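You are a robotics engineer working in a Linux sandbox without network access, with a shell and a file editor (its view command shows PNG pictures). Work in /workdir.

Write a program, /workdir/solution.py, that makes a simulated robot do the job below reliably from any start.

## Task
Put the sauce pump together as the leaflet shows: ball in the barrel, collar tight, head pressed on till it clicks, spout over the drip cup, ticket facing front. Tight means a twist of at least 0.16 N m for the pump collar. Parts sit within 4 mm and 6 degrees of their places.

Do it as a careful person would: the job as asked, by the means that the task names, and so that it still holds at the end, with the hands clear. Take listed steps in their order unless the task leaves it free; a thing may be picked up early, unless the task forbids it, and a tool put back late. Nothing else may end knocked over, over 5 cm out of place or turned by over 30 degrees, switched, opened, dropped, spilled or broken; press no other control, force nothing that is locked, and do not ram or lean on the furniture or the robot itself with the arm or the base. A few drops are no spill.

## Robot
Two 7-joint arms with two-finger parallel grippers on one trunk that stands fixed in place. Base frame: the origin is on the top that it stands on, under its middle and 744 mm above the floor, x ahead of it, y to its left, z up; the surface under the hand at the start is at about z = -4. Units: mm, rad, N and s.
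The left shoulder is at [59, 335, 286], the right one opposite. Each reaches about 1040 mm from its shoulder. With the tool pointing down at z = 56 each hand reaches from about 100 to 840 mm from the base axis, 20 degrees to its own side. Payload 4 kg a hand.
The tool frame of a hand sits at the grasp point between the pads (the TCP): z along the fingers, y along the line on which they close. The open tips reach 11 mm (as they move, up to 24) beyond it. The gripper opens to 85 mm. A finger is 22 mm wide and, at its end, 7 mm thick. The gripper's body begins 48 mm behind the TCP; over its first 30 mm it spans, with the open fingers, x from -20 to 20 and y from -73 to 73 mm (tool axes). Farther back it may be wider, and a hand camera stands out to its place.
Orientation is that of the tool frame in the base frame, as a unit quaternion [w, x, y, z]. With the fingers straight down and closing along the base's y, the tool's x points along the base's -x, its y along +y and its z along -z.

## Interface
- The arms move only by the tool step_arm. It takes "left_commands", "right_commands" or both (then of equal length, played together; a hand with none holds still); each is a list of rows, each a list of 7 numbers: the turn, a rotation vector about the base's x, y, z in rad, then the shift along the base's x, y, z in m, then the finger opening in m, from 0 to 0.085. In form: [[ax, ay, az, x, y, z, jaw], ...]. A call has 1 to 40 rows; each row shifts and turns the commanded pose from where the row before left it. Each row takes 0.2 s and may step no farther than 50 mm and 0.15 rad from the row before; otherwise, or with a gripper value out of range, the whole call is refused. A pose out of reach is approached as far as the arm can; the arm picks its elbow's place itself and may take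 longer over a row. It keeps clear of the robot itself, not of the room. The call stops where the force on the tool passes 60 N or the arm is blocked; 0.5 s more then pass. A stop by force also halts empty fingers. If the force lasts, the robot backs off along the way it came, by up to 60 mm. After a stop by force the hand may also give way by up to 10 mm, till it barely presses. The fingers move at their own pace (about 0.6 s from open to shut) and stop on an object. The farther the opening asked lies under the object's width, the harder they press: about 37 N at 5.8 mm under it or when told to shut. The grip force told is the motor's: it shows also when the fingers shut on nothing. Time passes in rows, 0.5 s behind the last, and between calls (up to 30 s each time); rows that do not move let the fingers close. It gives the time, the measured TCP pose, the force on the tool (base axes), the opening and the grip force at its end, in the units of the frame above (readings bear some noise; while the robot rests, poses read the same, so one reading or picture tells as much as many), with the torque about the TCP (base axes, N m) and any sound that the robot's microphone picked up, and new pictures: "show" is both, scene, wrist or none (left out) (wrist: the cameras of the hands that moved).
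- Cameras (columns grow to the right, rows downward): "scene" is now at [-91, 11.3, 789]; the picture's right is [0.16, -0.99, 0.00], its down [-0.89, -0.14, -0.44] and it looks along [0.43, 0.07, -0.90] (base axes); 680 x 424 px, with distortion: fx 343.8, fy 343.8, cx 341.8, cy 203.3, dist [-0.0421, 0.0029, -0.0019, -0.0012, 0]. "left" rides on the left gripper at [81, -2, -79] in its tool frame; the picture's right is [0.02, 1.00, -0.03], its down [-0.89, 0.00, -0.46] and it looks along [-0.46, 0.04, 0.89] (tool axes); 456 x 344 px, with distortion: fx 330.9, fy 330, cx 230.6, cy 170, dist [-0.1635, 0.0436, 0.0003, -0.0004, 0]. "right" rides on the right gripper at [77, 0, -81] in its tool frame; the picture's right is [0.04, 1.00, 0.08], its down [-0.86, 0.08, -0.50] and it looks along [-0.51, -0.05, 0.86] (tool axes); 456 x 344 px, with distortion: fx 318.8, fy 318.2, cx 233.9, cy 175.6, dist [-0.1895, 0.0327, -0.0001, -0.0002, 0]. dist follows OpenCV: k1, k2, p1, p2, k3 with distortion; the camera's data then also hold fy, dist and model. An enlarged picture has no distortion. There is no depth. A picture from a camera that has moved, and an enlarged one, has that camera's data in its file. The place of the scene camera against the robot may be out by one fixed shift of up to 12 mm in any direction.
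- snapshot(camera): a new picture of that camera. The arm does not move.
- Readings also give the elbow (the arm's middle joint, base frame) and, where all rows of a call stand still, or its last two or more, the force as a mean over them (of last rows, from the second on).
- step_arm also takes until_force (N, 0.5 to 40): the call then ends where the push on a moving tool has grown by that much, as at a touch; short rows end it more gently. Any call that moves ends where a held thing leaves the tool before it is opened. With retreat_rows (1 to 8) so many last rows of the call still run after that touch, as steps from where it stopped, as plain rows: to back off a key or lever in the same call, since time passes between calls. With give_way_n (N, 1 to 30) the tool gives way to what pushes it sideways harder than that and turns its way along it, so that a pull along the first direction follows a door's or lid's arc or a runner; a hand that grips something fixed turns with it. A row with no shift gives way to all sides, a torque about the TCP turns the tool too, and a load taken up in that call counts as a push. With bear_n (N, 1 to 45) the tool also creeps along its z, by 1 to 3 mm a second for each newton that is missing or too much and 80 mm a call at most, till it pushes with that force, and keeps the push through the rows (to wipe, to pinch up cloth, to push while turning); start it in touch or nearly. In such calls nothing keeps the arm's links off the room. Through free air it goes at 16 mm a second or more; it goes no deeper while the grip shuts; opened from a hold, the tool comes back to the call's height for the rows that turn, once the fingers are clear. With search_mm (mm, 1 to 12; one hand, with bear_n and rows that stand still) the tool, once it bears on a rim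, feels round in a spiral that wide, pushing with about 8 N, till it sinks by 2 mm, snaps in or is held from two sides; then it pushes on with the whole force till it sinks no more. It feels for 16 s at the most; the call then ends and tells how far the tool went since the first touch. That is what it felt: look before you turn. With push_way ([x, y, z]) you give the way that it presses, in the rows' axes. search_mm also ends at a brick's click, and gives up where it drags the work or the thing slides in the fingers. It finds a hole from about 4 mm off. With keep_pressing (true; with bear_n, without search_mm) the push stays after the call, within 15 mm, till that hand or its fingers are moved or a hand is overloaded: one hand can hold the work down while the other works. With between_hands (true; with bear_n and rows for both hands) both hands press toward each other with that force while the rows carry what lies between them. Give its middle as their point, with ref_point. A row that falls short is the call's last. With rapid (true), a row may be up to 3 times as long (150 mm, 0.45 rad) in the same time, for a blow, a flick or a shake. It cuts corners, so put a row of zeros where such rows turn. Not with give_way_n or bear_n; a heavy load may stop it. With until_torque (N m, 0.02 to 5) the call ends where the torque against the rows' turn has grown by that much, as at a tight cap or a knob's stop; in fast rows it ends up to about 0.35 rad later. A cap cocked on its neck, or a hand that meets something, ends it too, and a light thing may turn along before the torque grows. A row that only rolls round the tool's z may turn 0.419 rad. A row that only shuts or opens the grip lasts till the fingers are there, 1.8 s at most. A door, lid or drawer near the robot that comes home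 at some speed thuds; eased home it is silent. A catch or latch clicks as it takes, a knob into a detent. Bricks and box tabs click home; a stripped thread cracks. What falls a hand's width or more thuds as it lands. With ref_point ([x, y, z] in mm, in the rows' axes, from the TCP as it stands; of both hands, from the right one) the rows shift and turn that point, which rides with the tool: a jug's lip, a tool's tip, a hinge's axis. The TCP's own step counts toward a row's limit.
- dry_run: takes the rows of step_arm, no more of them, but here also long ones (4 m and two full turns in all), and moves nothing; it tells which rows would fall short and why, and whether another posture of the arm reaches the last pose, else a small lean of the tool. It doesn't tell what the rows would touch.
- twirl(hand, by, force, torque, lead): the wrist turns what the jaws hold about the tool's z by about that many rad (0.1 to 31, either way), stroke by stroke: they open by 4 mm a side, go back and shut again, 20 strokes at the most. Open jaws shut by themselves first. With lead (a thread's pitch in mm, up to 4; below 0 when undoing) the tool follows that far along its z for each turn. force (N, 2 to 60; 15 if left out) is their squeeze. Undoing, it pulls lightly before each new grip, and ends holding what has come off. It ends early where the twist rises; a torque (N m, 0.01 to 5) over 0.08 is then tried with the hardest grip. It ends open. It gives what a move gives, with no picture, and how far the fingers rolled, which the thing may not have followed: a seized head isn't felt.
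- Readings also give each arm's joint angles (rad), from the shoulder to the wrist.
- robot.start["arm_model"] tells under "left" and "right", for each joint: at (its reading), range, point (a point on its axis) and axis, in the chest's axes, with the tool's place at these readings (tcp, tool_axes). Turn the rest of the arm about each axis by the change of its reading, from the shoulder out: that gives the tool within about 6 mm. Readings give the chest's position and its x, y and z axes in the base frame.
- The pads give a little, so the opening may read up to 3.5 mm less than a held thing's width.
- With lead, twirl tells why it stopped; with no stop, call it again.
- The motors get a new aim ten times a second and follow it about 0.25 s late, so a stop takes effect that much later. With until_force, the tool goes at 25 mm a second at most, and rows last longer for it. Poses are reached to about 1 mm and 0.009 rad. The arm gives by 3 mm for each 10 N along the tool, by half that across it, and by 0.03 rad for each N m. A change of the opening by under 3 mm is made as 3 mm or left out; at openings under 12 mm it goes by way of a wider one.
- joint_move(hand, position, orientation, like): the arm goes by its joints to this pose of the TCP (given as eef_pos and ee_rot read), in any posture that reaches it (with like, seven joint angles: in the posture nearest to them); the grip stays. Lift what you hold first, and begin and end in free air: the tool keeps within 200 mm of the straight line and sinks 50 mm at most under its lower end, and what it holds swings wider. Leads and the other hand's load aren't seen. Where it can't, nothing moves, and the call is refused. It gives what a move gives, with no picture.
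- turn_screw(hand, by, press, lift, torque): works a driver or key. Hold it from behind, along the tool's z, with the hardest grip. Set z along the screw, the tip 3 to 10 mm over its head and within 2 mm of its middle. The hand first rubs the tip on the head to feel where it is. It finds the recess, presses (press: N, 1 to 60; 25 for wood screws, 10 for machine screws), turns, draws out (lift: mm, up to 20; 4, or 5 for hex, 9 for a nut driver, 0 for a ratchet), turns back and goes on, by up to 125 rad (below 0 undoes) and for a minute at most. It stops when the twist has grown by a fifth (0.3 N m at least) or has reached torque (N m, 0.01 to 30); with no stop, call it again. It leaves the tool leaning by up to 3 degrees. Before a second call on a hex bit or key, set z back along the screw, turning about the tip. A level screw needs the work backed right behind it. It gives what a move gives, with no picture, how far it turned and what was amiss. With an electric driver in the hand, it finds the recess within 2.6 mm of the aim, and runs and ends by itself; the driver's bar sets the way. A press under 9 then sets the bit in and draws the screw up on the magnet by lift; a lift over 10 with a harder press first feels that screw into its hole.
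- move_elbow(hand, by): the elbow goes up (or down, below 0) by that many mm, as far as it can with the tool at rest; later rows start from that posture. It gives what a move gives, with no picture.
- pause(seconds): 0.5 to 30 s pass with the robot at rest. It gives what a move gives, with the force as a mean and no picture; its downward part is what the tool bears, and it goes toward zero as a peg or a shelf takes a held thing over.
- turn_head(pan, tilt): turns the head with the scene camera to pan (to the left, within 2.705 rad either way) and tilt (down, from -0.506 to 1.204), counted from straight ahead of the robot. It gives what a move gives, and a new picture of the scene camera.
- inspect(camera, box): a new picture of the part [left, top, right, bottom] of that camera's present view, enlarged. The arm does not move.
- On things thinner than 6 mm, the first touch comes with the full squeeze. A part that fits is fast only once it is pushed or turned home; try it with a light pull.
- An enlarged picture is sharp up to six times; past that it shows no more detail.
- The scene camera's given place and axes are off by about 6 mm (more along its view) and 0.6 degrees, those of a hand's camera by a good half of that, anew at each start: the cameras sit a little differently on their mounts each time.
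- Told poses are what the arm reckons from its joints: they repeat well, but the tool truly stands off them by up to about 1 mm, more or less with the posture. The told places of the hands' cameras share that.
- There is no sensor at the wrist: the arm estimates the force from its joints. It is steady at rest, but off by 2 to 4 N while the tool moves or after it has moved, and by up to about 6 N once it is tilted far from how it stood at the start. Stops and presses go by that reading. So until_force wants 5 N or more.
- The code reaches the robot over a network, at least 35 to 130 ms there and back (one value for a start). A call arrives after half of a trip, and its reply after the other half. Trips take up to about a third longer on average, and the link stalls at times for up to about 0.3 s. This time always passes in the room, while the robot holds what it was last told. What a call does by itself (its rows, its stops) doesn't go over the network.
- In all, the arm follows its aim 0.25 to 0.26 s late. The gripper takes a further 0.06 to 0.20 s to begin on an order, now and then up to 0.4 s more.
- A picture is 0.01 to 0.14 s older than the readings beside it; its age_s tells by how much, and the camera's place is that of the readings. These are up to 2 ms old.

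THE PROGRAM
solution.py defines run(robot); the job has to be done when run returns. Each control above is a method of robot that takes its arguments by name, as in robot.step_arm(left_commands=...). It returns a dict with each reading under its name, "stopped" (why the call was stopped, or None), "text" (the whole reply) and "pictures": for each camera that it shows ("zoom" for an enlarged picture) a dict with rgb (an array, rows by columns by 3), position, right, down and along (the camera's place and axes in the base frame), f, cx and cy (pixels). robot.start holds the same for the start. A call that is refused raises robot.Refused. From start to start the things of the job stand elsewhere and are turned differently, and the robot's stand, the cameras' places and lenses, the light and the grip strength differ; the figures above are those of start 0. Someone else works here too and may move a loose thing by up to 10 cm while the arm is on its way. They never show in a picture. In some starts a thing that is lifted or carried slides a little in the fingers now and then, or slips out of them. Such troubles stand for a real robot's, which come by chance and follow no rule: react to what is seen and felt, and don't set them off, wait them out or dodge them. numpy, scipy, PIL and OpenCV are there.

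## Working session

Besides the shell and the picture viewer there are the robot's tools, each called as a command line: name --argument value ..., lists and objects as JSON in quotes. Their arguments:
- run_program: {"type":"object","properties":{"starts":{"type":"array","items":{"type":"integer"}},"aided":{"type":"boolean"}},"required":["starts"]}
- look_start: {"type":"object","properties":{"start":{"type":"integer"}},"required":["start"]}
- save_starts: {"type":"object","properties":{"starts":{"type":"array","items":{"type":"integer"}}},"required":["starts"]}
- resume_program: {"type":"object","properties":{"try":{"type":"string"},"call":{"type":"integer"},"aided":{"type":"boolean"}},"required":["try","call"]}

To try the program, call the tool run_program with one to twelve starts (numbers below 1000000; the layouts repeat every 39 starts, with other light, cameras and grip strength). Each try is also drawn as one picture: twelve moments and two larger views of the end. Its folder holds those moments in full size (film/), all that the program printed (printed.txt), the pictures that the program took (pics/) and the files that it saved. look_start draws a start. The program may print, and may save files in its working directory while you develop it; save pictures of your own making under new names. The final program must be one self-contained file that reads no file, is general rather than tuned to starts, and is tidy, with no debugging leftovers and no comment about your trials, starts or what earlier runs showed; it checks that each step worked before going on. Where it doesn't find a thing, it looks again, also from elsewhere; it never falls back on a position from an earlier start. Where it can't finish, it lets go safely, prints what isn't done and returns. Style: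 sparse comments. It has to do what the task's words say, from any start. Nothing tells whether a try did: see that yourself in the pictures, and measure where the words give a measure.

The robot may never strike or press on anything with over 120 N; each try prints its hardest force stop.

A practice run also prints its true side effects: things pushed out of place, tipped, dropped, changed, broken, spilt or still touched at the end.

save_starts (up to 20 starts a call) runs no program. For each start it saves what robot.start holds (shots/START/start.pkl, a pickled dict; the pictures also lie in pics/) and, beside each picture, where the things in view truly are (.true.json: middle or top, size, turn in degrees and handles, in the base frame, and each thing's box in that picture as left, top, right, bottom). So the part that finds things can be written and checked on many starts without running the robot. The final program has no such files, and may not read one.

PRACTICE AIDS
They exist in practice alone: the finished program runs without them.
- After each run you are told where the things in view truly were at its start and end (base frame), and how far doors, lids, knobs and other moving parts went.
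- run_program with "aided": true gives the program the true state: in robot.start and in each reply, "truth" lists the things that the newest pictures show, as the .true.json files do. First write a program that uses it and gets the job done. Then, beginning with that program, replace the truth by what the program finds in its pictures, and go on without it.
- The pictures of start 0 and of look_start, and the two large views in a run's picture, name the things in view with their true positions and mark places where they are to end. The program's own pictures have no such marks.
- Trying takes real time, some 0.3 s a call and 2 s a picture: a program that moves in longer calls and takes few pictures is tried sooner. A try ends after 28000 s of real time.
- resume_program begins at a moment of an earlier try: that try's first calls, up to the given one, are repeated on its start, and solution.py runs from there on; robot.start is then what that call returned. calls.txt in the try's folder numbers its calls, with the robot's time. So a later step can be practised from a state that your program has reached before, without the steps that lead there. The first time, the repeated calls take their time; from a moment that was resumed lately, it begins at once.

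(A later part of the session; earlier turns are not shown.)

```bash
cd /workdir && ls && wc -l src/* && cat build.py ap.sh o.sh && cat hooks.py && ls resume.txt drop.json 2>&1; free -m; nproc
```

```text
__pycache__
a.txt
ap.sh
b.txt
ba.py
ba0.pkl
ba2.py
build.py
col.pkl
dev.py
ds.py
ed.py
hooks.py
jd.py
mont.py
mv.py
neg.py
o.sh
p_find.py
p_survey.py
pics
probe_lib.py
pv.py
runs
shots
solution.py
src
st.py
start0
t1.py
t10.py
t11.py
t12.py
t13.py
t14.py
t15.py
t16.py
t16b.py
t17.py
t18.py
t19.py
t2.py
t20.py
t21.py
t22.py
t3.py
t4.py
t5.py
t6.py
t7.py
t8.py
t9.py
truth.py
v
   376 src/10_geometry.py
   134 src/20_models.py
   374 src/30_vision.py
   158 src/40_world.py
   201 src/50_robot.py
   159 src/55_motion.py
   255 src/60_sight.py
   103 src/70_plan.py
   356 src/80_task.py
  2116 total
import glob,sys
def text(extra=()):
    return ''.join(open(f).read() for f in sorted(glob.glob('/workdir/src/[0-9]*.py')))+''.join('\n'+open(f).read() for f in extra)
if __name__=='__main__':
    open('/workdir/solution.py','w').write(text(sys.argv[1:]))
#!/bin/bash
# apply edit script from stdin, then dev build
cd /workdir && python3 -c "import sys; from ed import *; exec(sys.stdin.read())" && python3 build.py hooks.py "$@" && python3 -m pyflakes solution.py 2>/dev/null | grep -v -E "redefinition|imported but|unable" ; python3 -c "import ast;ast.parse(open('/workdir/solution.py').read())"
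#!/bin/bash
# o.sh RUN START [from-pattern]
f=$(ls -d /workdir/runs/$1*_start$2 | tail -1)/o.txt
sed -n "/${3:-.}/,\$p" $f | sed -E 's/ at \[[^]]*\]//; s/\/-?[0-9.]+@/@/g; s/ +/ /g; s/\[ /\[/g; s/heard: None//; s/step_arm //; s/until_force/uf/; s/stop: stopped in row [0-9]+ .[a-z]+ hand.: the force on the tool changed by as m?u?c?h?/TOUCH/' | cut -c1-${W:-170}
import pickle,time,os,traceback
np.set_printoptions(precision=1,suppress=True,linewidth=170)
NM={'square sauce pot':'pot','sauce pot lid':'lid','pump barrel':'barrel','valve ball':'ball','pump spring':'spring','pump plunger':'plunger','drip cup':'cup','oyster sauce ticket':'ticket','pump collar':'collar','pump head':'head','ticket rest':'rest','draining board':'board','leaflet':'leaflet'}
_H=dict(t0=time.time(),t=0,calls=0,n=0,truth={})
def log(*a): print(f"[{_H['calls']} {_H['t']:.0f}s {time.time()-_H['t0']:.0f}r]",*a,file=open('o.txt','a'))
_call=Rig.call
def _c(self,name,**k):
    r=_call(self,name,**k); _H['calls']+=1; _H['t']=r.get('t',_H['t']); _H['rig']=self
    t=r.get('truth',[]); t=t['things'] if isinstance(t,dict) else t
    for x in t:
        if x['name'] in NM: _H['truth'][NM[x['name']]]=x
    o={a:b for a,b in k.items() if 'commands' not in a}
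    if name=='dry_run' and 'every row is in reach' not in r['text']: log('DRY',r['text'][:400].replace('\n',' '))
    if name in('step_arm','twirl') and (r.get('stopped') or r.get('heard') or o):
        s='left' if 'left_commands' in k or k.get('hand')=='left' else 'right'
        log(' ',name,s,o,'pos',r[s+'_eef_pos'],'F',r[s+'_force'],'open',r[s+'_opening'],'stop:',(r.get('stopped') or '')[:70],'heard:',r.get('heard'))
    print(_H['calls'],name,o,r['text'] if name!='inspect' else '',file=open('texts.txt','a'))
    return r
Rig.call=_c
def _overlay(pic,bodies,text=''):
    im=cv2.cvtColor(np.clip(pic.image,0,255).astype(np.uint8),cv2.COLOR_RGB2BGR)
    for b in bodies:
        if pic.shows(b):
            for p in pic.outline(b)[1]: cv2.circle(im,tuple(np.round(p*16).astype(int).tolist()),10,(0,255,0),-1,cv2.LINE_AA,4)
    k=344/im.shape[0]; im=cv2.resize(im,(int(im.shape[1]*k),344),interpolation=cv2.INTER_AREA); w=im.shape[1]; im=im[:,max(w//2-228,0):w//2+228].copy()
    cv2.putText(im,text,(2,14),0,0.5,(0,0,0),3);cv2.putText(im,text,(2,14),0,0.5,(0,255,255),1)
    return im
def _dump(f,pictures,bodies):
    B=lambda b:(b.name,b.at,b.scale)
    pickle.dump(([dict({k:v for k,v in p.__dict__.items() if k not in('_fields','_paints','rules','robot')},image=cv2.imencode('.png',p.image.astype(np.uint8))[1],lens=(p.lens.name,p.lens.fix),screens=[B(b) for b in p.screens]) for p in pictures],[B(b) for b in bodies],{k:v for k,v in _H['rig'].readings.items() if k not in('pictures','arm_model')}),open(f,'wb'))
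_fit=fit
def fit(pictures,estimates,*a,**k):
    if k.get('lenses') and not os.path.exists('cal.pkl'): _dump('cal.pkl',pictures,[e.body for e in estimates])
    return _fit(pictures,estimates,*a,**k)
_plan=plan_transfer
def plan_transfer(mover,body,seat):
    t=time.time(); p=_plan(mover,body,seat)
    log('plan',body.name,f'{time.time()-t:.1f}r',*((p.arm.side,f'cost {p.cost:.1f} grip {p.grip.cost:.1f} tilt {np.degrees(np.arccos(-p.pick[2,2])):.0f} roll {p.arm.posture(p.pick)[3]:.1f}') if p else ('NONE',)))
    return p
_agree=Sight.agreement
def _a(self,pictures,body):
    s=_agree(self,pictures,body); _H['n']+=1; t=_H['truth'].get(body.name); os.makedirs('m',exist_ok=True)
    d=[f'{p.lens.name[0]}{p.score(body,0.5,True):.2f}/{p.score(body,0.5):.2f}@{p.share_seen(body):.1f}' for p in pictures]
    c=(body.cloud.min(0)+body.cloud.max(0))/2
    log(f"m{_H['n']} {body.name} {s:.2f}",*d,'at',c,f'tilt {np.degrees(np.arccos(min(body.axis[2],1))):.1f}',*(('err',c-t['centre']) if t else ()))
    if pictures:
        cv2.imwrite(f"m/{_H['n']}.jpg",np.hstack([_overlay(p,[b for b in p.screens if p.subjects and b.name in p.subjects],f"{_H['n']} {body.name} {x}") for p,x in zip(pictures,d)]))
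        _dump(f"m/{_H['n']}.pkl",pictures,[body])
    return s
Sight.agreement=_a
import sys,types,glob
def _reg():
    m=types.ModuleType(Job.__module__); m.__dict__.update(Job.prepare.__globals__); sys.modules[Job.__module__]=m
Picture.__getstate__=lambda s:dict({k:v for k,v in s.__dict__.items() if k!='rules'},_fields={},_paints={},image=cv2.imencode('.png',s.image.astype(np.uint8))[1])
Picture.__setstate__=lambda s,d:s.__dict__.update(d,_fields={},_paints={},image=cv2.imdecode(d['image'],1))
Rig.__getstate__=lambda s:dict(s.__dict__,robot=None,readings={k:v for k,v in s.readings.items() if k!='pictures'})
_install=Job.install
def _i(self,step):
    _reg(); log('STEP',step.part); pickle.dump((self,_H['calls']),open(f'state_{step.part}.pkl','wb')); return _install(self,step)
Job.install=_i
_init=Job.__init__; _prepare=Job.prepare
_RESUME=open('/workdir/resume.txt').read().strip() if os.path.exists('/workdir/resume.txt') else ''
def _in(self,robot):
    if _RESUME and robot.start.get('t',1)>0:
        _reg(); j,_H['calls']=pickle.load(open(_RESUME,'rb')); self.__dict__.update(j.__dict__); self.rig.robot=robot; self.resumed=True
    else: _init(self,robot)
Job.__init__=_in
Job.prepare=lambda s:None if hasattr(s,'resumed') else _prepare(s)

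import builtins
def print(*a,**k):
    if 'file' not in k: log('PRINT',*a)
    builtins.print(*a,**k)

import resource,random,json
_fin=Job.finish
def _f(self):
    _fin(self); log('END maxrss',resource.getrusage(resource.RUSAGE_SELF).ru_maxrss//1024,'cpu',round(time.process_time()))
Job.finish=_f
_DROP=json.load(open('/workdir/drop.json')) if os.path.exists('/workdir/drop.json') else {}
_move=Arm.move
def _m(self,poses,stride=48.0):
    if self.load and len(poses)>3 and self.load.name in _DROP and random.random()<_DROP.pop(self.load.name):
        rows=self.rows(poses,stride)[:38]; k=random.randrange(1,len(rows)); rows=rows[:k]+[r[:6]+[min(self.opening+14,85)/1000] for r in rows[k:k+1]+[[0.0]*7]]
        self.rig.call('step_arm',**{self.side+'_commands':rows}); self.aim=self.at; log('DROP',self.load.name,self.at[:3,3])
        raise Trouble('dropped on purpose')
    return _move(self,poses,stride)
Arm.move=_m
ls: cannot access 'resume.txt': No such file or directory
ls: cannot access 'drop.json': No such file or directory
               total        used        free      shared  buff/cache   available
Mem:            3984         362        2987          13         875        3621
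Swap:              0           0           0
2
```

```bash
cd /workdir && cat src/80_task*
```

```text
# ---------------------------------------------------------------- the job

# The leaflet's steps: the part, the thing that takes it and its place there; the heights over that place
# at which it is lined up and from which on it is caught there; and the push in N that it is set in with.
Step = namedtuple("Step", "part parent place hover catch push")
STEPS = [
    Step("pot", "stand", (0, 0, 5.3), 90, 0, 6),
    Step("lid", "pot", (0, 0, 95.2), 25, 0, 6),
    Step("barrel", "lid", (0, 0, -85.5), 128, 0, 6),
    Step("ball", "barrel", (0, 0, 60), 84, 0, 6),
    Step("spring", "barrel", (0, 0, 75), 66, 0, 6),
    Step("plunger", "barrel", (0, 0, 111), 31, 13, 20),
    Step("collar", "lid", (0, 0, 17.2), 86, 14, 6),
    Step("head", "plunger", (0, 0, 57.2), 21, 4.5, 36),
    Step("cup", "stand", (-95, 0, 5.3), 15, 0, 6),
    Step("ticket", "stand", (-48.6, -100, 7), 24, 0, 6),
]
PARTS = [step.part for step in STEPS]
HIDDEN = "ball", "spring"
TOUCH = 6.0
GIVE = 0.45  # mm that the arm and the grip may yield for each N

Home = namedtuple("Home", "at tool")  # the poses of a part and of the tool when it was picked up


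class Seat:
    """The pose that a part is to take, and the height that the fingers have to stay above."""

    def __init__(self, step, at, symmetry, rim):
        self.step, self.at, self.symmetry, self.rim = step, at, symmetry, rim

    def tool_pose(self, at, tool, jaw):
        T = at @ tool
        return shifted(T, EZ * max(0, self.rim + 1.5 - hand_model("hand", jaw).moved(T).foot))

    def options(self, arm, tool, jaw):
        poses = [at @ tool for at in spins(self.at, self.symmetry)]
        rise = (self.tool_pose(self.at, tool, jaw) - poses[0])[:3, 3]
        return [(arm, shifted(T, rise)) for T in poses]

    def miss(self, body):
        """How far a body's top is off sideways and upward, and by what angle it is turned."""
        error = inverse(nearest_spin(self.at, body.at, self.symmetry)) @ body.at
        top = EZ * body.height
        offset = apply(error, top) - top
        return norm(offset[:2]), offset[2], norm(rotvec_of(error[:3, :3]))


class Job:
    def __init__(self, robot):
        self.rig, self.world = Rig(robot), World()
        self.mover = Mover(self.rig, self.world)
        self.sight = Sight(self.rig, self.world, self.mover)
        self.done, self.homes, self.fastened = [], {}, set()

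    def seat(self, step):
        parent, place = self.world[step.parent], np.multiply(step.place, self.world.scale)
        origin, yaw = apply(parent.at, (*place[:2], parent.height)) + EZ * (place[2] - parent.height), parent.yaw
        if step.part == "head":
            yaw = heading(origin - self.seat(STEPS[PARTS.index("cup")]).at[:3, 3])
        rim = parent.top if step.parent == "barrel" else self.world.table
        return Seat(step, upright(origin, yaw), symmetry_of(step.part), rim)

    def pick(self, name, seat):
        """Takes a part, if possible in a grip that suits its seat."""
        for _ in range(4):
            body = self.world[name]
            plan = seat and plan_transfer(self.mover, body, seat) or plan_transfer(self.mover, body, None)
            if not plan:
                self.sight.search(name)
                raise Trouble(f"there is no way to grip the {name}")
            arm, grip = plan.arm, plan.grip
            lift = EZ * (body.top + 20 - hand_model("hand", grip.jaw).moved(plan.pick).foot)
            self.mover.bring(arm, shifted(plan.pick, lift), grip.jaw)
            seen = self.sight.refresh(name)
            target = nearest_spin(seen.at, body.at, symmetry_of(name)) @ inverse(body.at) @ plan.pick
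            if is_near(shifted(target, lift), arm.aim, 5, 0.1):
                break
        else:
            raise Trouble(f"the {name} does not stay in one place")
        arm.move([shifted(target, lift)])
        if arm.lower(target, TOUCH + 2) < 2:
            arm.set_jaw(max(grip.width - 6, 0))
        if not arm.is_gripping or abs(arm.opening - grip.width) > 4:
            self.mover.failures.append((arm, target))
            arm.set_jaw(grip.jaw)
            arm.move([shifted(target, lift)], stride=15)
            raise Trouble(f"the fingers did not get hold of the {name}")
        arm.load = seen.moved(inverse(target) @ seen.at)
        self.homes[name] = Home(self.world.bodies.pop(name).at, target)
        arm.move([shifted(target, lift)], stride=12)
        return arm

    def line_up(self, arm, seat, T):
        """Holds the part over its seat, measures both, and returns the seat and the tool's pose at it."""
        for attempt in range(5):
            at = nearest_spin(seat.at, T @ arm.load.at, seat.symmetry)
            hover = shifted(at, EZ * seat.step.hover * self.world.scale) @ inverse(arm.load.at)
            settled = attempt and is_near(hover, arm.aim, 2, 0.02)
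            if is_near(hover, shifted(arm.aim, EZ * (hover - arm.aim)[2, 3]), 10, 0.2):
                arm.move([hover], stride=15)
            else:
                self.mover.bring(arm, hover)
            if not arm.is_gripping:
                raise Trouble(f"the {arm.load.name} slipped out")
            if settled:
                return seat, seat.tool_pose(at, inverse(arm.load.at), arm.opening)
            before = arm.load.at
            self.sight.measure_held(arm, seat.step.parent)
            log('slide',(arm.load.at-before)[:3,3],np.degrees(rotvec_of(arm.load.at[:3,:3]@before[:3,:3].T)))
            if not is_near(arm.load.at, before, 40, 0.2):
                raise Trouble(f"the {arm.load.name} has turned in the fingers")
            seat = self.seat(seat.step) if seat.step.parent else seat
        raise Trouble(f"the {arm.load.name} does not line up")

    def insert(self, arm, seat, T):
        """Lowers the held part into a seat. Returns whether it has yet to fall the rest of the way."""
        step = seat.step
        for attempt in range(3):
            seat, T = self.line_up(arm, seat, T)
            falls, self.rig.sounds = seat.miss(arm.load.moved(T @ arm.load.at))[1] > 1, ""
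            bottom = T if falls else shifted(T, -EZ * (2 + GIVE * step.push))
            arm.lower(bottom, step.push)
            if attempt and (arm.at - T)[2, 3] > step.catch + 2:
                arm.follow([], rest=2, bear_n=min(step.push + 4 * attempt, 45), search_mm=3, push_way=[0, 0, -1])
                arm.lower(shifted(arm.aim, EZ * (bottom - arm.aim)[2, 3]), step.push)
            gap = (arm.at - T)[2, 3]
            if step.push > TOUCH:
                arm.move([arm.at], stride=15)
                with suppress(Trouble):
                    self.sight.measure_held(arm, None)
                gap = seat.miss(arm.held)[1]
            if self.heard_click():
                self.fastened.add(step.part)
            if gap <= step.catch + 2 or step.part in self.fastened:
                return falls
            arm.rise(8)
        raise Trouble(f"the {step.part} does not go in")

    def heard_click(self):
        return "snap" in self.rig.sounds or "click" in self.rig.sounds

    def deliver(self, arm, seat):
        """Puts the held part into a seat, or aside if this grip does not allow that."""
        for gap in 14, 6:
            jaw = max(arm.opening + gap, 12.5)
            T = self.mover.best_pose(seat.options(arm, inverse(arm.load.at), arm.opening), jaw)[2]
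            if T is not None:
                falls = self.insert(arm, seat, T)
                body = self.let_go(arm, jaw)
                if falls:
                    self.world.put(body.moved(nearest_spin(seat.at, body.at, 0)))
                return
        self.set_down(arm, seat)

    def set_down(self, arm, seat=None):
        """Lowers the held part onto a free place, if possible one from where it can be taken to its seat."""
        load, jaw, options = arm.load, max(arm.opening + 12, 12.5), []
        body = load.moved(self.homes[load.name].tool @ load.at if load.name in SLENDER else pose(R=righted(load)))
        centred = shifted(body.at, -np.r_[body.middle[:2], body.foot])
        spots = self.world.free_spots(body.reach + 20)
        for at in [at @ centred for spot in spots for at in spins(pose(spot), 8)]:
            T = at @ inverse(load.at)
            option = arm, shifted(T, EZ * max(self.world.table + 1.2 - hand_model("hand", jaw).moved(T).foot, 0))
            if self.mover.best_pose([option], jaw, limit=6)[1]:
                options.append(option)
                if seat and len(options) < 16 and plan_transfer(self.mover, load.moved(at), seat):
                    options = [option]
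                    break
        _, T = self.mover.visit(options, arm.jaw, lift=30)
        arm.lower(shifted(T, -2 * EZ), TOUCH)
        self.sight.refresh(self.let_go(arm, jaw).name)

    def let_go(self, arm, jaw):
        body, arm.load = arm.held, None
        self.world.put(body)
        arm.set_jaw(jaw)
        arm.draw_back(max(body.top + 20 - arm.bodies()[0].foot, 20))
        return body

    def put_back(self, arm):
        """Gets rid of a held part: where it stood before, on a free place, or straight down."""
        name = arm.load.name
        with suppress(Trouble):
            self.deliver(arm, Seat(Step(name, None, None, 50, 0, TOUCH), self.homes[name].at, 1, self.world.table))
        if arm.load:
            with suppress(Trouble):
                self.set_down(arm)
        if arm.load:
            arm.lower(shifted(arm.aim, EZ * (self.world.table - arm.held.foot)), TOUCH)
            self.let_go(arm, arm.opening + 12)

    def from_above(self, at, symmetry, opening, jaw, ignored, lift):
        """Brings a hand straight over a pose. Returns it and the tool pose that puts its fingertips there."""
        poses = [spin @ pose(EZ * fingertip(opening), DOWN) for spin in spins(at, symmetry)]
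        return self.mover.visit(list(itertools.product(self.rig.arms, poses)), jaw, ignored, lift)

    def straddle(self, body, at):
        """Sets the open fingers round a part of the pump that is to be turned about an upright pose."""
        hold = HOLDS[body.name][0]
        width, tips = hold.width * body.scale, shifted(at, EZ * hold.floor * body.scale)
        arm, T = self.from_above(tips, 2 * symmetry_of(body.name), width, width + 16, [body.name, "plunger"], 35)
        if arm.lower(T, TOUCH + 2) > 2:
            arm.rise(35)
            raise Trouble(f"the fingers met something on their way to the {body.name}")
        return arm, width

    def tighten(self, collar):
        arm, _ = self.straddle(collar, pose(collar.origin))
        reply = self.rig.call("twirl", hand=arm.side, by=24, force=25, torque=0.4, lead=4)
        arm.aim, arm.samples, arm.jaw = arm.at, 1, min(arm.opening, 85.0)
        if "rose to the torque" in reply["text"]:
            self.fastened.add("collar")
        arm.rise(40)
        self.follow_pump()

    def follow_pump(self):
        """Measures the pump again after it has shifted within the play of its well."""
        before = self.world["lid"]
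        after, score, _ = self.sight.measure(before, self.mover.busy, rise=0)
        change = upright(after.origin * (1, 1, 0), after.yaw) @ inverse(upright(before.origin * (1, 1, 0), before.yaw))
        for name in PARTS[:PARTS.index("collar")] if score > Sight.LIKELY else ():
            self.world.put(self.world[name].moved(change @ self.world[name].at))

    def press(self, body, seat):
        """Presses a part home from the top with shut fingertips."""
        arm, T = self.from_above(shifted(seat.at, EZ * (body.top - seat.at[2, 3])), 0, 0, 0, [body.name], 20)
        arm.lower(shifted(T, -8 * EZ), TOUCH)
        self.rig.sounds = ""
        for force in (20, 32, 45):
            if not self.heard_click():
                arm.follow([], rest=8, bear_n=force)
        self.fastened.add(body.name)
        arm.move([shifted(T, 25 * EZ)], stride=15)
        arm.set_jaw(60)

    def swivel(self, head, angle):
        arm, width = self.straddle(head, upright(head.origin, head.yaw))
        arm.set_jaw(width - 3)
        arm.move([pose(arm.aim[:3, 3], turn(EZ * angle) @ arm.aim[:3, :3])])
        arm.set_jaw(width + 16)
        arm.rise(40)

    def clear_way(self, step):
        """Puts aside the loose parts that lie where this one has to go."""
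        ghost = self.world[step.part].moved(self.seat(step).at)
        for body in self.world.without(step.part, *self.done):
            if body.name in PARTS and ghost.clearance(body.cloud * (1, 1, 0) + EZ * ghost.foot) < 4 and step.parent == "stand":
                self.set_down(self.pick(body.name, None))

    def locate(self, step):
        """Where a part is. One that was put in its seat or lost on the way is looked for there first."""
        name, seat = step.part, self.seat(step)
        body, seated = self.world.bodies.get(name), Body(name, SHAPES[name], seat.at, self.world.scale)
        if body and seat.miss(body)[0] > 15:
            return body
        if name in HIDDEN:
            if name in self.sight.contents(self.world["barrel"]):
                self.world.put(seated)
                return seated
        elif body:
            return self.sight.refresh(name)
        elif name in self.homes and self.sight.update(seated, Sight.SURE):
            return self.world[name]
        return self.sight.search(name)

    def advance(self, step):
        """Does the next thing that a step needs. Returns whether it is complete."""
        name = step.part
        for arm in self.rig.arms:
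            if arm.load and arm.load.name == name:
                self.deliver(arm, self.seat(step))
            elif arm.load:
                self.set_down(arm)
        body, seat = self.locate(step), self.seat(step)
        aside, above, angle = seat.miss(body)
        log('miss',name,round(aside,1),round(above,1),round(np.degrees(angle),1))
        askew = wrap(heading(seat.at[:3, 0]) - body.yaw)
        caught = step.catch and aside < 12 and -12 < above < step.catch + 3
        if not caught and (aside > 3.5 or angle > 0.075 or abs(above) > 3.5):
            self.sight.check([part for part in PARTS if part != name and part not in self.done])
            self.clear_way(step)
            self.deliver(self.pick(name, seat), seat)
        elif name == "collar" and (above > 3 or name not in self.fastened):
            self.tighten(body)
        elif caught and (above > 4 if name in self.fastened else above > 2.5 or name == "head"):
            self.press(body, seat)
        elif name == "head" and abs(askew) > 0.05:
            self.swivel(body, askew)
        else:
            self.world.put(body.moved(shifted(body.at, -above * EZ)))
            return True
        return False

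    def install(self, step):
        troubles = 0
        for _ in range(12):
            try:
                if self.advance(step):
                    return
            except Trouble as trouble:
                print(f"Trouble with the {step.part}: {trouble}.")
                troubles += 1
                self.check_grip(give_up=troubles % 3 == 0)
                if troubles == 6:
                    break
        raise Trouble(f"the {step.part} could not be put in its place")

    def check_grip(self, give_up):
        for arm in self.rig.arms:
            if arm.load:
                arm.set_jaw(arm.jaw)
                if not arm.is_gripping:
                    arm.load = None
                elif give_up:
                    with suppress(Trouble):
                        self.put_back(arm)

    def prepare(self):
        self.rig.turn_head(0.0, 1.02)
        self.sight.calibrate(self.sight.survey())
        self.sight.find(["board", "pot", "lid", "barrel", "collar", "head", "cup", "ticket", "plunger", "spring", "ball"],
                        self.sight.survey())
        if "ticket" in self.world.bodies:
            ticket = self.world["ticket"]
            under = upright((*ticket.origin[:2], self.world.table), ticket.yaw)
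            self.sight.update(Body("rest", SHAPES["rest"], under, self.world.scale))

    def assemble(self):
        for step in STEPS[len(self.done):]:
            self.install(step)
            self.done.append(step.part)
        for step in reversed(STEPS[PARTS.index("head"):]):
            self.mover.park_all()
            self.done.remove(step.part)
            self.install(step)
            self.done.append(step.part)

    def finish(self):
        """Sets down whatever a hand still holds and takes both hands away."""
        with suppress(Trouble):
            self.check_grip(give_up=True)
        for arm in self.rig.arms:
            with suppress(Trouble):
                self.mover.park(arm)


def run(robot):
    job = Job(robot)
    try:
        job.prepare()
        job.assemble()
    except Trouble as trouble:
        print(f"Stopped because {trouble}. Not done: {', '.join(part for part in PARTS if part not in job.done)}.")
    finally:
        job.finish()
```

run_program --starts '[6,8,10,11,12,13,14]' --aided true

```text
start 6: the program ran to its end; ended at 821 s after 1173 calls; force stops 0; side effects: none; picture: runs/030_start6/film.png
truly, at the start (base frame, mm): square sauce pot middle [669.0, 129.0, 44.0], turned -102.0 degrees; sauce pot lid middle [389.0, 341.0, 7.0], turned 119.0 degrees; pump barrel middle [289.0, -74.0, 64.0], turned 73.0 degrees; valve ball middle [191.0, -40.0, 5.0], turned -84.0 degrees; pump spring middle [374.0, 200.0, 16.0], turned -114.0 degrees; pump plunger middle [340.0, -112.0, 27.0], turned -41.0 degrees; drip cup middle [113.0, -117.0, 6.0], turned -117.0 degrees; oyster sauce ticket middle [670.0, 355.0, 21.0], turned 88.0 degrees; pump collar middle [143.0, 40.0, 8.0], turned -94.0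 degrees; pump head middle [218.0, -224.0, 6.0], turned -167.0 degrees; leaflet middle [517.0, -143.0, 128.0], turned -123.0 degrees; ticket rest middle [670.0, 355.0, 0.0], turned -92.0 degrees; draining board middle [250.0, -57.0, 15.0], turned -137.0 degrees; tasting cups carton middle [291.0, -434.0, 95.0], turned -119.0 degrees; tasting cups carton middle [858.0, 279.0, 95.0], turned -154.0 degrees
truly, at the end (base frame, mm): square sauce pot middle [517.0, 54.0, 77.0], turned -35.0 degrees; sauce pot lid middle [389.0, 341.0, 7.0], turned 119.0 degrees; pump barrel middle [289.0, -74.0, 64.0], turned 73.0 degrees; valve ball middle [191.0, -40.0, 5.0], turned -84.0 degrees; pump spring middle [374.0, 200.0, 16.0], turned -114.0 degrees; pump plunger middle [340.0, -112.0, 27.0], turned -41.0 degrees; drip cup middle [113.0, -117.0, 6.0], turned -117.0 degrees; oyster sauce ticket middle [670.0, 355.0, 21.0], turned 88.0 degrees; pump collar middle [143.0, 40.0, 8.0], turned -94.0 degrees; pump head middle [218.0, -224.0, 6.0], turned -167.0 degrees; tasting cups carton middle [291.0, -434.0, 95.0], turned -119.0 degrees
Trouble with the pot: the left hand did not arrive (stopped in row 14 (left hand): the held thing left the tool; the commanded pose is now the measured one).
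Trouble with the pot: the pot is nowhere to be seen.
Trouble with the pot: the pot is nowhere to be seen.
Trouble with the pot: the pot is nowhere to be seen.
Trouble with the pot: the pot is nowhere to be seen.
Trouble with the pot: the pot is nowhere to be seen.
Stopped because the pot could not be put in its place. Not done: pot, lid, barrel, ball, spring, plunger, collar, head, cup, ticket.

start 8: the program ran to its end; ended at 540 s after 459 calls; force stops 0; side effects: none; picture: runs/030_start8/film.png
truly, at the start (base frame, mm): square sauce pot middle [403.0, 215.0, 42.0], turned 10.0 degrees; sauce pot lid middle [219.0, 4.0, 5.0], turned -80.0 degrees; pump barrel middle [481.0, -325.0, 62.0], turned 162.0 degrees; valve ball middle [415.0, -420.0, 3.0], turned 95.0 degrees; pump spring middle [297.0, -474.0, 8.0], turned 52.0 degrees; drip cup middle [190.0, -318.0, 3.0], turned -48.0 degrees; oyster sauce ticket middle [224.0, 160.0, 19.0], turned 136.0 degrees; pump collar middle [326.0, -371.0, 6.0], turned 15.0 degrees; pump head middle [457.0, -499.0, 4.0], turned -122.0 degrees; tasting cups carton middle [647.0, -573.0, 95.0], turned -29.0 degrees; draining board middle [456.0, -373.0, 13.0], turned -95.0 degrees; leaflet middle [649.0, -126.0, 117.0], turned -80.0 degrees
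truly, at the end (base frame, mm): square sauce pot middle [371.0, -127.0, 48.0], turned 4.0 degrees; sauce pot lid middle [371.0, -127.0, 108.0], turned -87.0 degrees; pump barrel middle [370.0, -126.0, 73.0], turned 163.0 degrees; valve ball middle [371.0, -126.0, 75.0], turned 87.0 degrees; pump plunger middle [371.0, -126.0, 153.0], turned -157.0 degrees; drip cup middle [277.0, -136.0, 9.0], turned 109.0 degrees; oyster sauce ticket middle [224.0, 160.0, 19.0], turned 136.0 degrees; pump collar middle [371.0, -127.0, 127.0], turned -102.0 degrees; pump head middle [330.0, -131.0, 195.0], turned -82.0 degrees; child shirts carton middle [449.0, 696.0, 86.0], turned -86.0 degrees; folded red t-shirt middle [1.0, 803.0, 42.0], turned -84.0 degrees
Trouble with the ticket: there is no way to grip the ticket.
Trouble with the ticket: joint_move was refused: it found no way there; nothing moved.
Trouble with the ticket: joint_move was refused: it found no way there; nothing moved.
Trouble with the ticket: joint_move was refused: it found no way there; nothing moved.
Trouble with the ticket: joint_move was refused: it found no way there; nothing moved.
Trouble with the ticket: joint_move was refused: it found no way there; nothing moved.
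Stopped because the ticket could not be put in its place. Not done: ticket.

start 10: the program ran to its end; ended at 409 s after 309 calls; force stops 0; side effects: none; picture: runs/030_start10/film.png
truly, at the start (base frame, mm): square sauce pot middle [433.0, 541.0, 42.0], turned 113.0 degrees; sauce pot lid middle [278.0, 335.0, 6.0], turned 5.0 degrees; pump barrel middle [439.0, -48.0, 61.0], turned -68.0 degrees; valve ball middle [359.0, -85.0, 5.0], turned 8.0 degrees; pump spring middle [152.0, 9.0, 9.0], turned -106.0 degrees; pump plunger middle [319.0, 125.0, 31.0], turned -132.0 degrees; drip cup middle [153.0, -135.0, 5.0], turned -72.0 degrees; pump collar middle [358.0, 178.0, 13.0], turned 61.0 degrees; pump head middle [363.0, -236.0, 6.0], turned -77.0 degrees; tasting cups carton middle [577.0, 628.0, 89.0], turned -71.0 degrees; draining board middle [391.0, -62.0, 14.0], turned -77.0 degrees; leaflet middle [597.0, 102.0, 126.0], turned -86.0 degrees
truly, at the end (base frame, mm): square sauce pot middle [433.0, 541.0, 42.0], turned 113.0 degrees; sauce pot lid middle [278.0, 335.0, 6.0], turned 5.0 degrees; pump barrel middle [439.0, -48.0, 61.0], turned -68.0 degrees; valve ball middle [359.0, -85.0, 5.0], turned 8.0 degrees; pump spring middle [152.0, 9.0, 9.0], turned -106.0 degrees; pump plunger middle [319.0, 125.0, 31.0], turned -132.0 degrees; drip cup middle [153.0, -135.0, 5.0], turned -72.0 degrees; oyster sauce ticket middle [145.0, 477.0, 20.0], turned 74.0 degrees; pump collar middle [358.0, 178.0, 13.0], turned 61.0 degrees; pump head middle [363.0, -236.0, 6.0], turned -77.0 degrees; ticket rest middle [145.0, 477.0, 0.0], turned -106.0 degrees; tasting cups carton middle [577.0, 628.0, 89.0], turned -71.0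 degrees
Trouble with the pot: there is no way to grip the collar.
Trouble with the pot: there is no way to grip the plunger.
Trouble with the pot: there is no way to grip the collar.
Trouble with the pot: there is no way to grip the plunger.
Trouble with the pot: there is no way to grip the collar.
Trouble with the pot: there is no way to grip the plunger.
Stopped because the pot could not be put in its place. Not done: pot, lid, barrel, ball, spring, plunger, collar, head, cup, ticket.

start 11: the program ran to its end; ended at 693 s after 606 calls; force stops 0; side effects: none; picture: runs/030_start11/film.png
truly, at the start (base frame, mm): square sauce pot middle [431.0, 174.0, 42.0], turned 67.0 degrees; sauce pot lid middle [168.0, 182.0, 5.0], turned 152.0 degrees; pump barrel middle [473.0, -285.0, 62.0], turned -130.0 degrees; valve ball middle [344.0, -314.0, 3.0], turned 57.0 degrees; pump spring middle [164.0, -114.0, 8.0], turned 55.0 degrees; pump plunger middle [373.0, -154.0, 31.0], turned -28.0 degrees; drip cup middle [247.0, -281.0, 4.0], turned -43.0 degrees; oyster sauce ticket middle [318.0, 216.0, 19.0], turned 94.0 degrees; pump collar middle [120.0, -202.0, 6.0], turned -109.0 degrees; pump head middle [397.0, -466.0, 4.0], turned -8.0 degrees; tasting cups carton middle [582.0, -530.0, 84.0], turned -138.0 degrees; leaflet middle [589.0, -32.0, 115.0], turned -96.0 degrees; draining board middle [407.0, -314.0, 13.0], turned -107.0 degrees; ticket rest middle [318.0, 216.0, -2.0], turned -86.0 degrees
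truly, at the end (base frame, mm): square sauce pot middle [376.0, -37.0, 48.0], turned 83.0 degrees; sauce pot lid middle [375.0, -38.0, 109.0], turned 174.0 degrees; pump barrel middle [375.0, -38.0, 73.0], turned -135.0 degrees; valve ball middle [375.0, -38.0, 75.0], turned 66.0 degrees; pump plunger middle [375.0, -38.0, 154.0], turned 27.0 degrees; drip cup middle [280.0, -30.0, 9.0], turned 117.0 degrees; oyster sauce ticket middle [319.0, -137.0, 21.0], turned -95.0 degrees; pump collar middle [375.0, -38.0, 127.0], turned -79.0 degrees; pump head middle [333.0, -34.0, 192.0], turned -95.0 degrees; tasting cups carton middle [582.0, -530.0, 84.0], turned -138.0 degrees
Trouble with the ticket: there is no way to grip the ticket.
  return _methods._mean(a, axis=axis, dtype=dtype,
  ret = ret.dtype.type(ret / rcount)
Trouble with the ticket: there is no way to grip the ticket.
Trouble with the ticket: there is no way to grip the ticket.

start 12: the program ran to its end; ended at 727 s after 845 calls; force stops 0; side effects: none; picture: runs/030_start12/film.png
truly, at the start (base frame, mm): square sauce pot middle [507.0, 253.0, 47.0], turned 27.0 degrees; sauce pot lid middle [231.0, 349.0, 10.0], turned -34.0 degrees; pump barrel middle [435.0, -119.0, 67.0], turned 161.0 degrees; valve ball middle [356.0, -189.0, 8.0], turned 92.0 degrees; pump spring middle [359.0, 4.0, 19.0], turned 124.0 degrees; pump plunger middle [56.0, -148.0, 30.0], turned -164.0 degrees; drip cup middle [271.0, -198.0, 9.0], turned -98.0 degrees; oyster sauce ticket middle [381.0, 429.0, 24.0], turned 66.0 degrees; pump collar middle [144.0, -70.0, 11.0], turned -92.0 degrees; pump head middle [297.0, -280.0, 9.0], turned -80.0 degrees; draining board middle [412.0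, -145.0, 18.0], turned -86.0 degrees; leaflet middle [635.0, -54.0, 126.0], turned -92.0 degrees; tasting cups carton middle [621.0, -409.0, 101.0], turned -92.0 degrees; ticket rest middle [381.0, 429.0, 4.0], turned -114.0 degrees; tasting cups carton middle [653.0, 519.0, 101.0], turned -101.0 degrees
truly, at the end (base frame, mm): square sauce pot middle [379.0, 97.0, 53.0], turned -4.0 degrees; sauce pot lid middle [379.0, 98.0, 113.0], turned -4.0 degrees; pump barrel middle [379.0, 98.0, 78.0], turned 156.0 degrees; pump spring middle [379.0, 100.0, 106.0], turned 136.0 degrees; pump plunger middle [56.0, -148.0, 30.0], turned -164.0 degrees; drip cup middle [271.0, -198.0, 9.0], turned -98.0 degrees; oyster sauce ticket middle [381.0, 429.0, 24.0], turned 66.0 degrees; pump collar middle [144.0, -70.0, 11.0], turned -92.0 degrees; pump head middle [297.0, -280.0, 9.0], turned -80.0 degrees; ticket rest middle [381.0, 429.0, 4.0], turned -114.0 degrees
Trouble with the lid: the right hand did not arrive (stopped in row 4 (right hand): the held thing left the tool; the commanded pose is now the measured one).
Trouble with the spring: the spring is nowhere to be seen.
Trouble with the spring: the spring is nowhere to be seen.
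Trouble with the spring: the spring is nowhere to be seen.
Trouble with the spring: the spring is nowhere to be seen.
Trouble with the spring: the spring is nowhere to be seen.
Trouble with the spring: the spring is nowhere to be seen.
Stopped because the spring could not be put in its place. Not done: spring, plunger, collar, head, cup, ticket.

start 13: the program ran to its end; ended at 634 s after 539 calls; force stops 0; side effects: none; picture: runs/030_start13/film.png
truly, at the start (base frame, mm): square sauce pot middle [374.0, 257.0, 49.0], turned -78.0 degrees; sauce pot lid middle [512.0, 370.0, 11.0], turned -36.0 degrees; pump barrel middle [407.0, -122.0, 69.0], turned -69.0 degrees; valve ball middle [341.0, -158.0, 9.0], turned 148.0 degrees; pump spring middle [145.0, 173.0, 14.0], turned -131.0 degrees; pump plunger middle [384.0, 54.0, 37.0], turned 37.0 degrees; drip cup middle [225.0, -180.0, 10.0], turned -85.0 degrees; oyster sauce ticket middle [215.0, 346.0, 25.0], turned 59.0 degrees; pump collar middle [112.0, -81.0, 12.0], turned -171.0 degrees; pump head middle [257.0, -263.0, 10.0], turned -79.0 degrees; leaflet middle [622.0, 17.0, 137.0], turned -101.0 degrees; draining board middle [360.0, -147.0, 19.0], turned -103.0 degrees; tasting cups carton middle [561.0, -398.0, 89.0], turned -74.0 degrees; ticket rest middle [215.0, 346.0, 4.0], turned -121.0 degrees; tasting cups carton middle [698.0, 478.0, 89.0], turned -86.0 degrees
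truly, at the end (base frame, mm): square sauce pot middle [372.0, 97.0, 55.0], turned -99.0 degrees; sauce pot lid middle [373.0, 97.0, 116.0], turned -99.0 degrees; pump barrel middle [372.0, 97.0, 80.0], turned -75.0 degrees; pump plunger middle [372.0, 97.0, 161.0], turned 20.0 degrees; drip cup middle [275.0, 108.0, 16.0], turned 57.0 degrees; oyster sauce ticket middle [311.0, 0.0, 27.0], turned -97.0 degrees; pump collar middle [373.0, 97.0, 135.0], turned -60.0 degrees; pump head middle [330.0, 101.0, 201.0], turned -96.0 degrees; ticket rest middle [215.0, 346.0, 4.0], turned -121.0 degrees

start 14: the program ran to its end; ended at 576 s after 511 calls; force stops 0; side effects: none; picture: runs/030_start14/film.png
truly, at the start (base frame, mm): square sauce pot middle [471.0, 461.0, 42.0], turned 2.0 degrees; sauce pot lid middle [327.0, 324.0, 7.0], turned -172.0 degrees; pump barrel middle [411.0, -74.0, 61.0], turned -145.0 degrees; valve ball middle [368.0, -147.0, 5.0], turned -68.0 degrees; pump spring middle [495.0, 11.0, 10.0], turned 70.0 degrees; pump plunger middle [460.0, -214.0, 1.0], turned -127.0 degrees; drip cup middle [196.0, -164.0, 5.0], turned 130.0 degrees; oyster sauce ticket middle [209.0, 407.0, 20.0], turned 87.0 degrees; pump collar middle [169.0, 29.0, 8.0], turned 36.0 degrees; pump head middle [293.0, -290.0, 6.0], turned -95.0 degrees; leaflet middle [645.0, 145.0, 119.0], turned -84.0 degrees; draining board middle [390.0, -103.0, 14.0], turned -68.0 degrees; tasting cups carton middle [622.0, -347.0, 99.0], turned -55.0 degrees; tasting cups carton middle [622.0, 588.0, 99.0], turned -62.0 degrees; ticket rest middle [209.0, 407.0, 0.0], turned -93.0 degrees
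truly, at the end (base frame, mm): square sauce pot middle [379.0, 132.0, 47.0], turned -91.0 degrees; sauce pot lid middle [379.0, 132.0, 105.0], turned 180.0 degrees; pump spring middle [379.0, 131.0, 98.0], turned 71.0 degrees; pump plunger middle [379.0, 132.0, 147.0], turned -139.0 degrees; drip cup middle [288.0, 129.0, 11.0], turned -94.0 degrees; oyster sauce ticket middle [336.0, 34.0, 22.0], turned -89.0 degrees; pump collar middle [379.0, 132.0, 122.0], turned 154.0 degrees; pump head middle [339.0, 130.0, 184.0], turned -88.0 degrees; ticket rest middle [209.0, 407.0, 0.0], turned -93.0 degrees
Trouble with the pot: the left hand did not arrive (stopped in row 7 (left hand): the held thing left the tool; the commanded pose is now the measured one).
Trouble with the plunger: neither hand can get there.
Trouble with the ticket: there is no way to grip the ticket.
```

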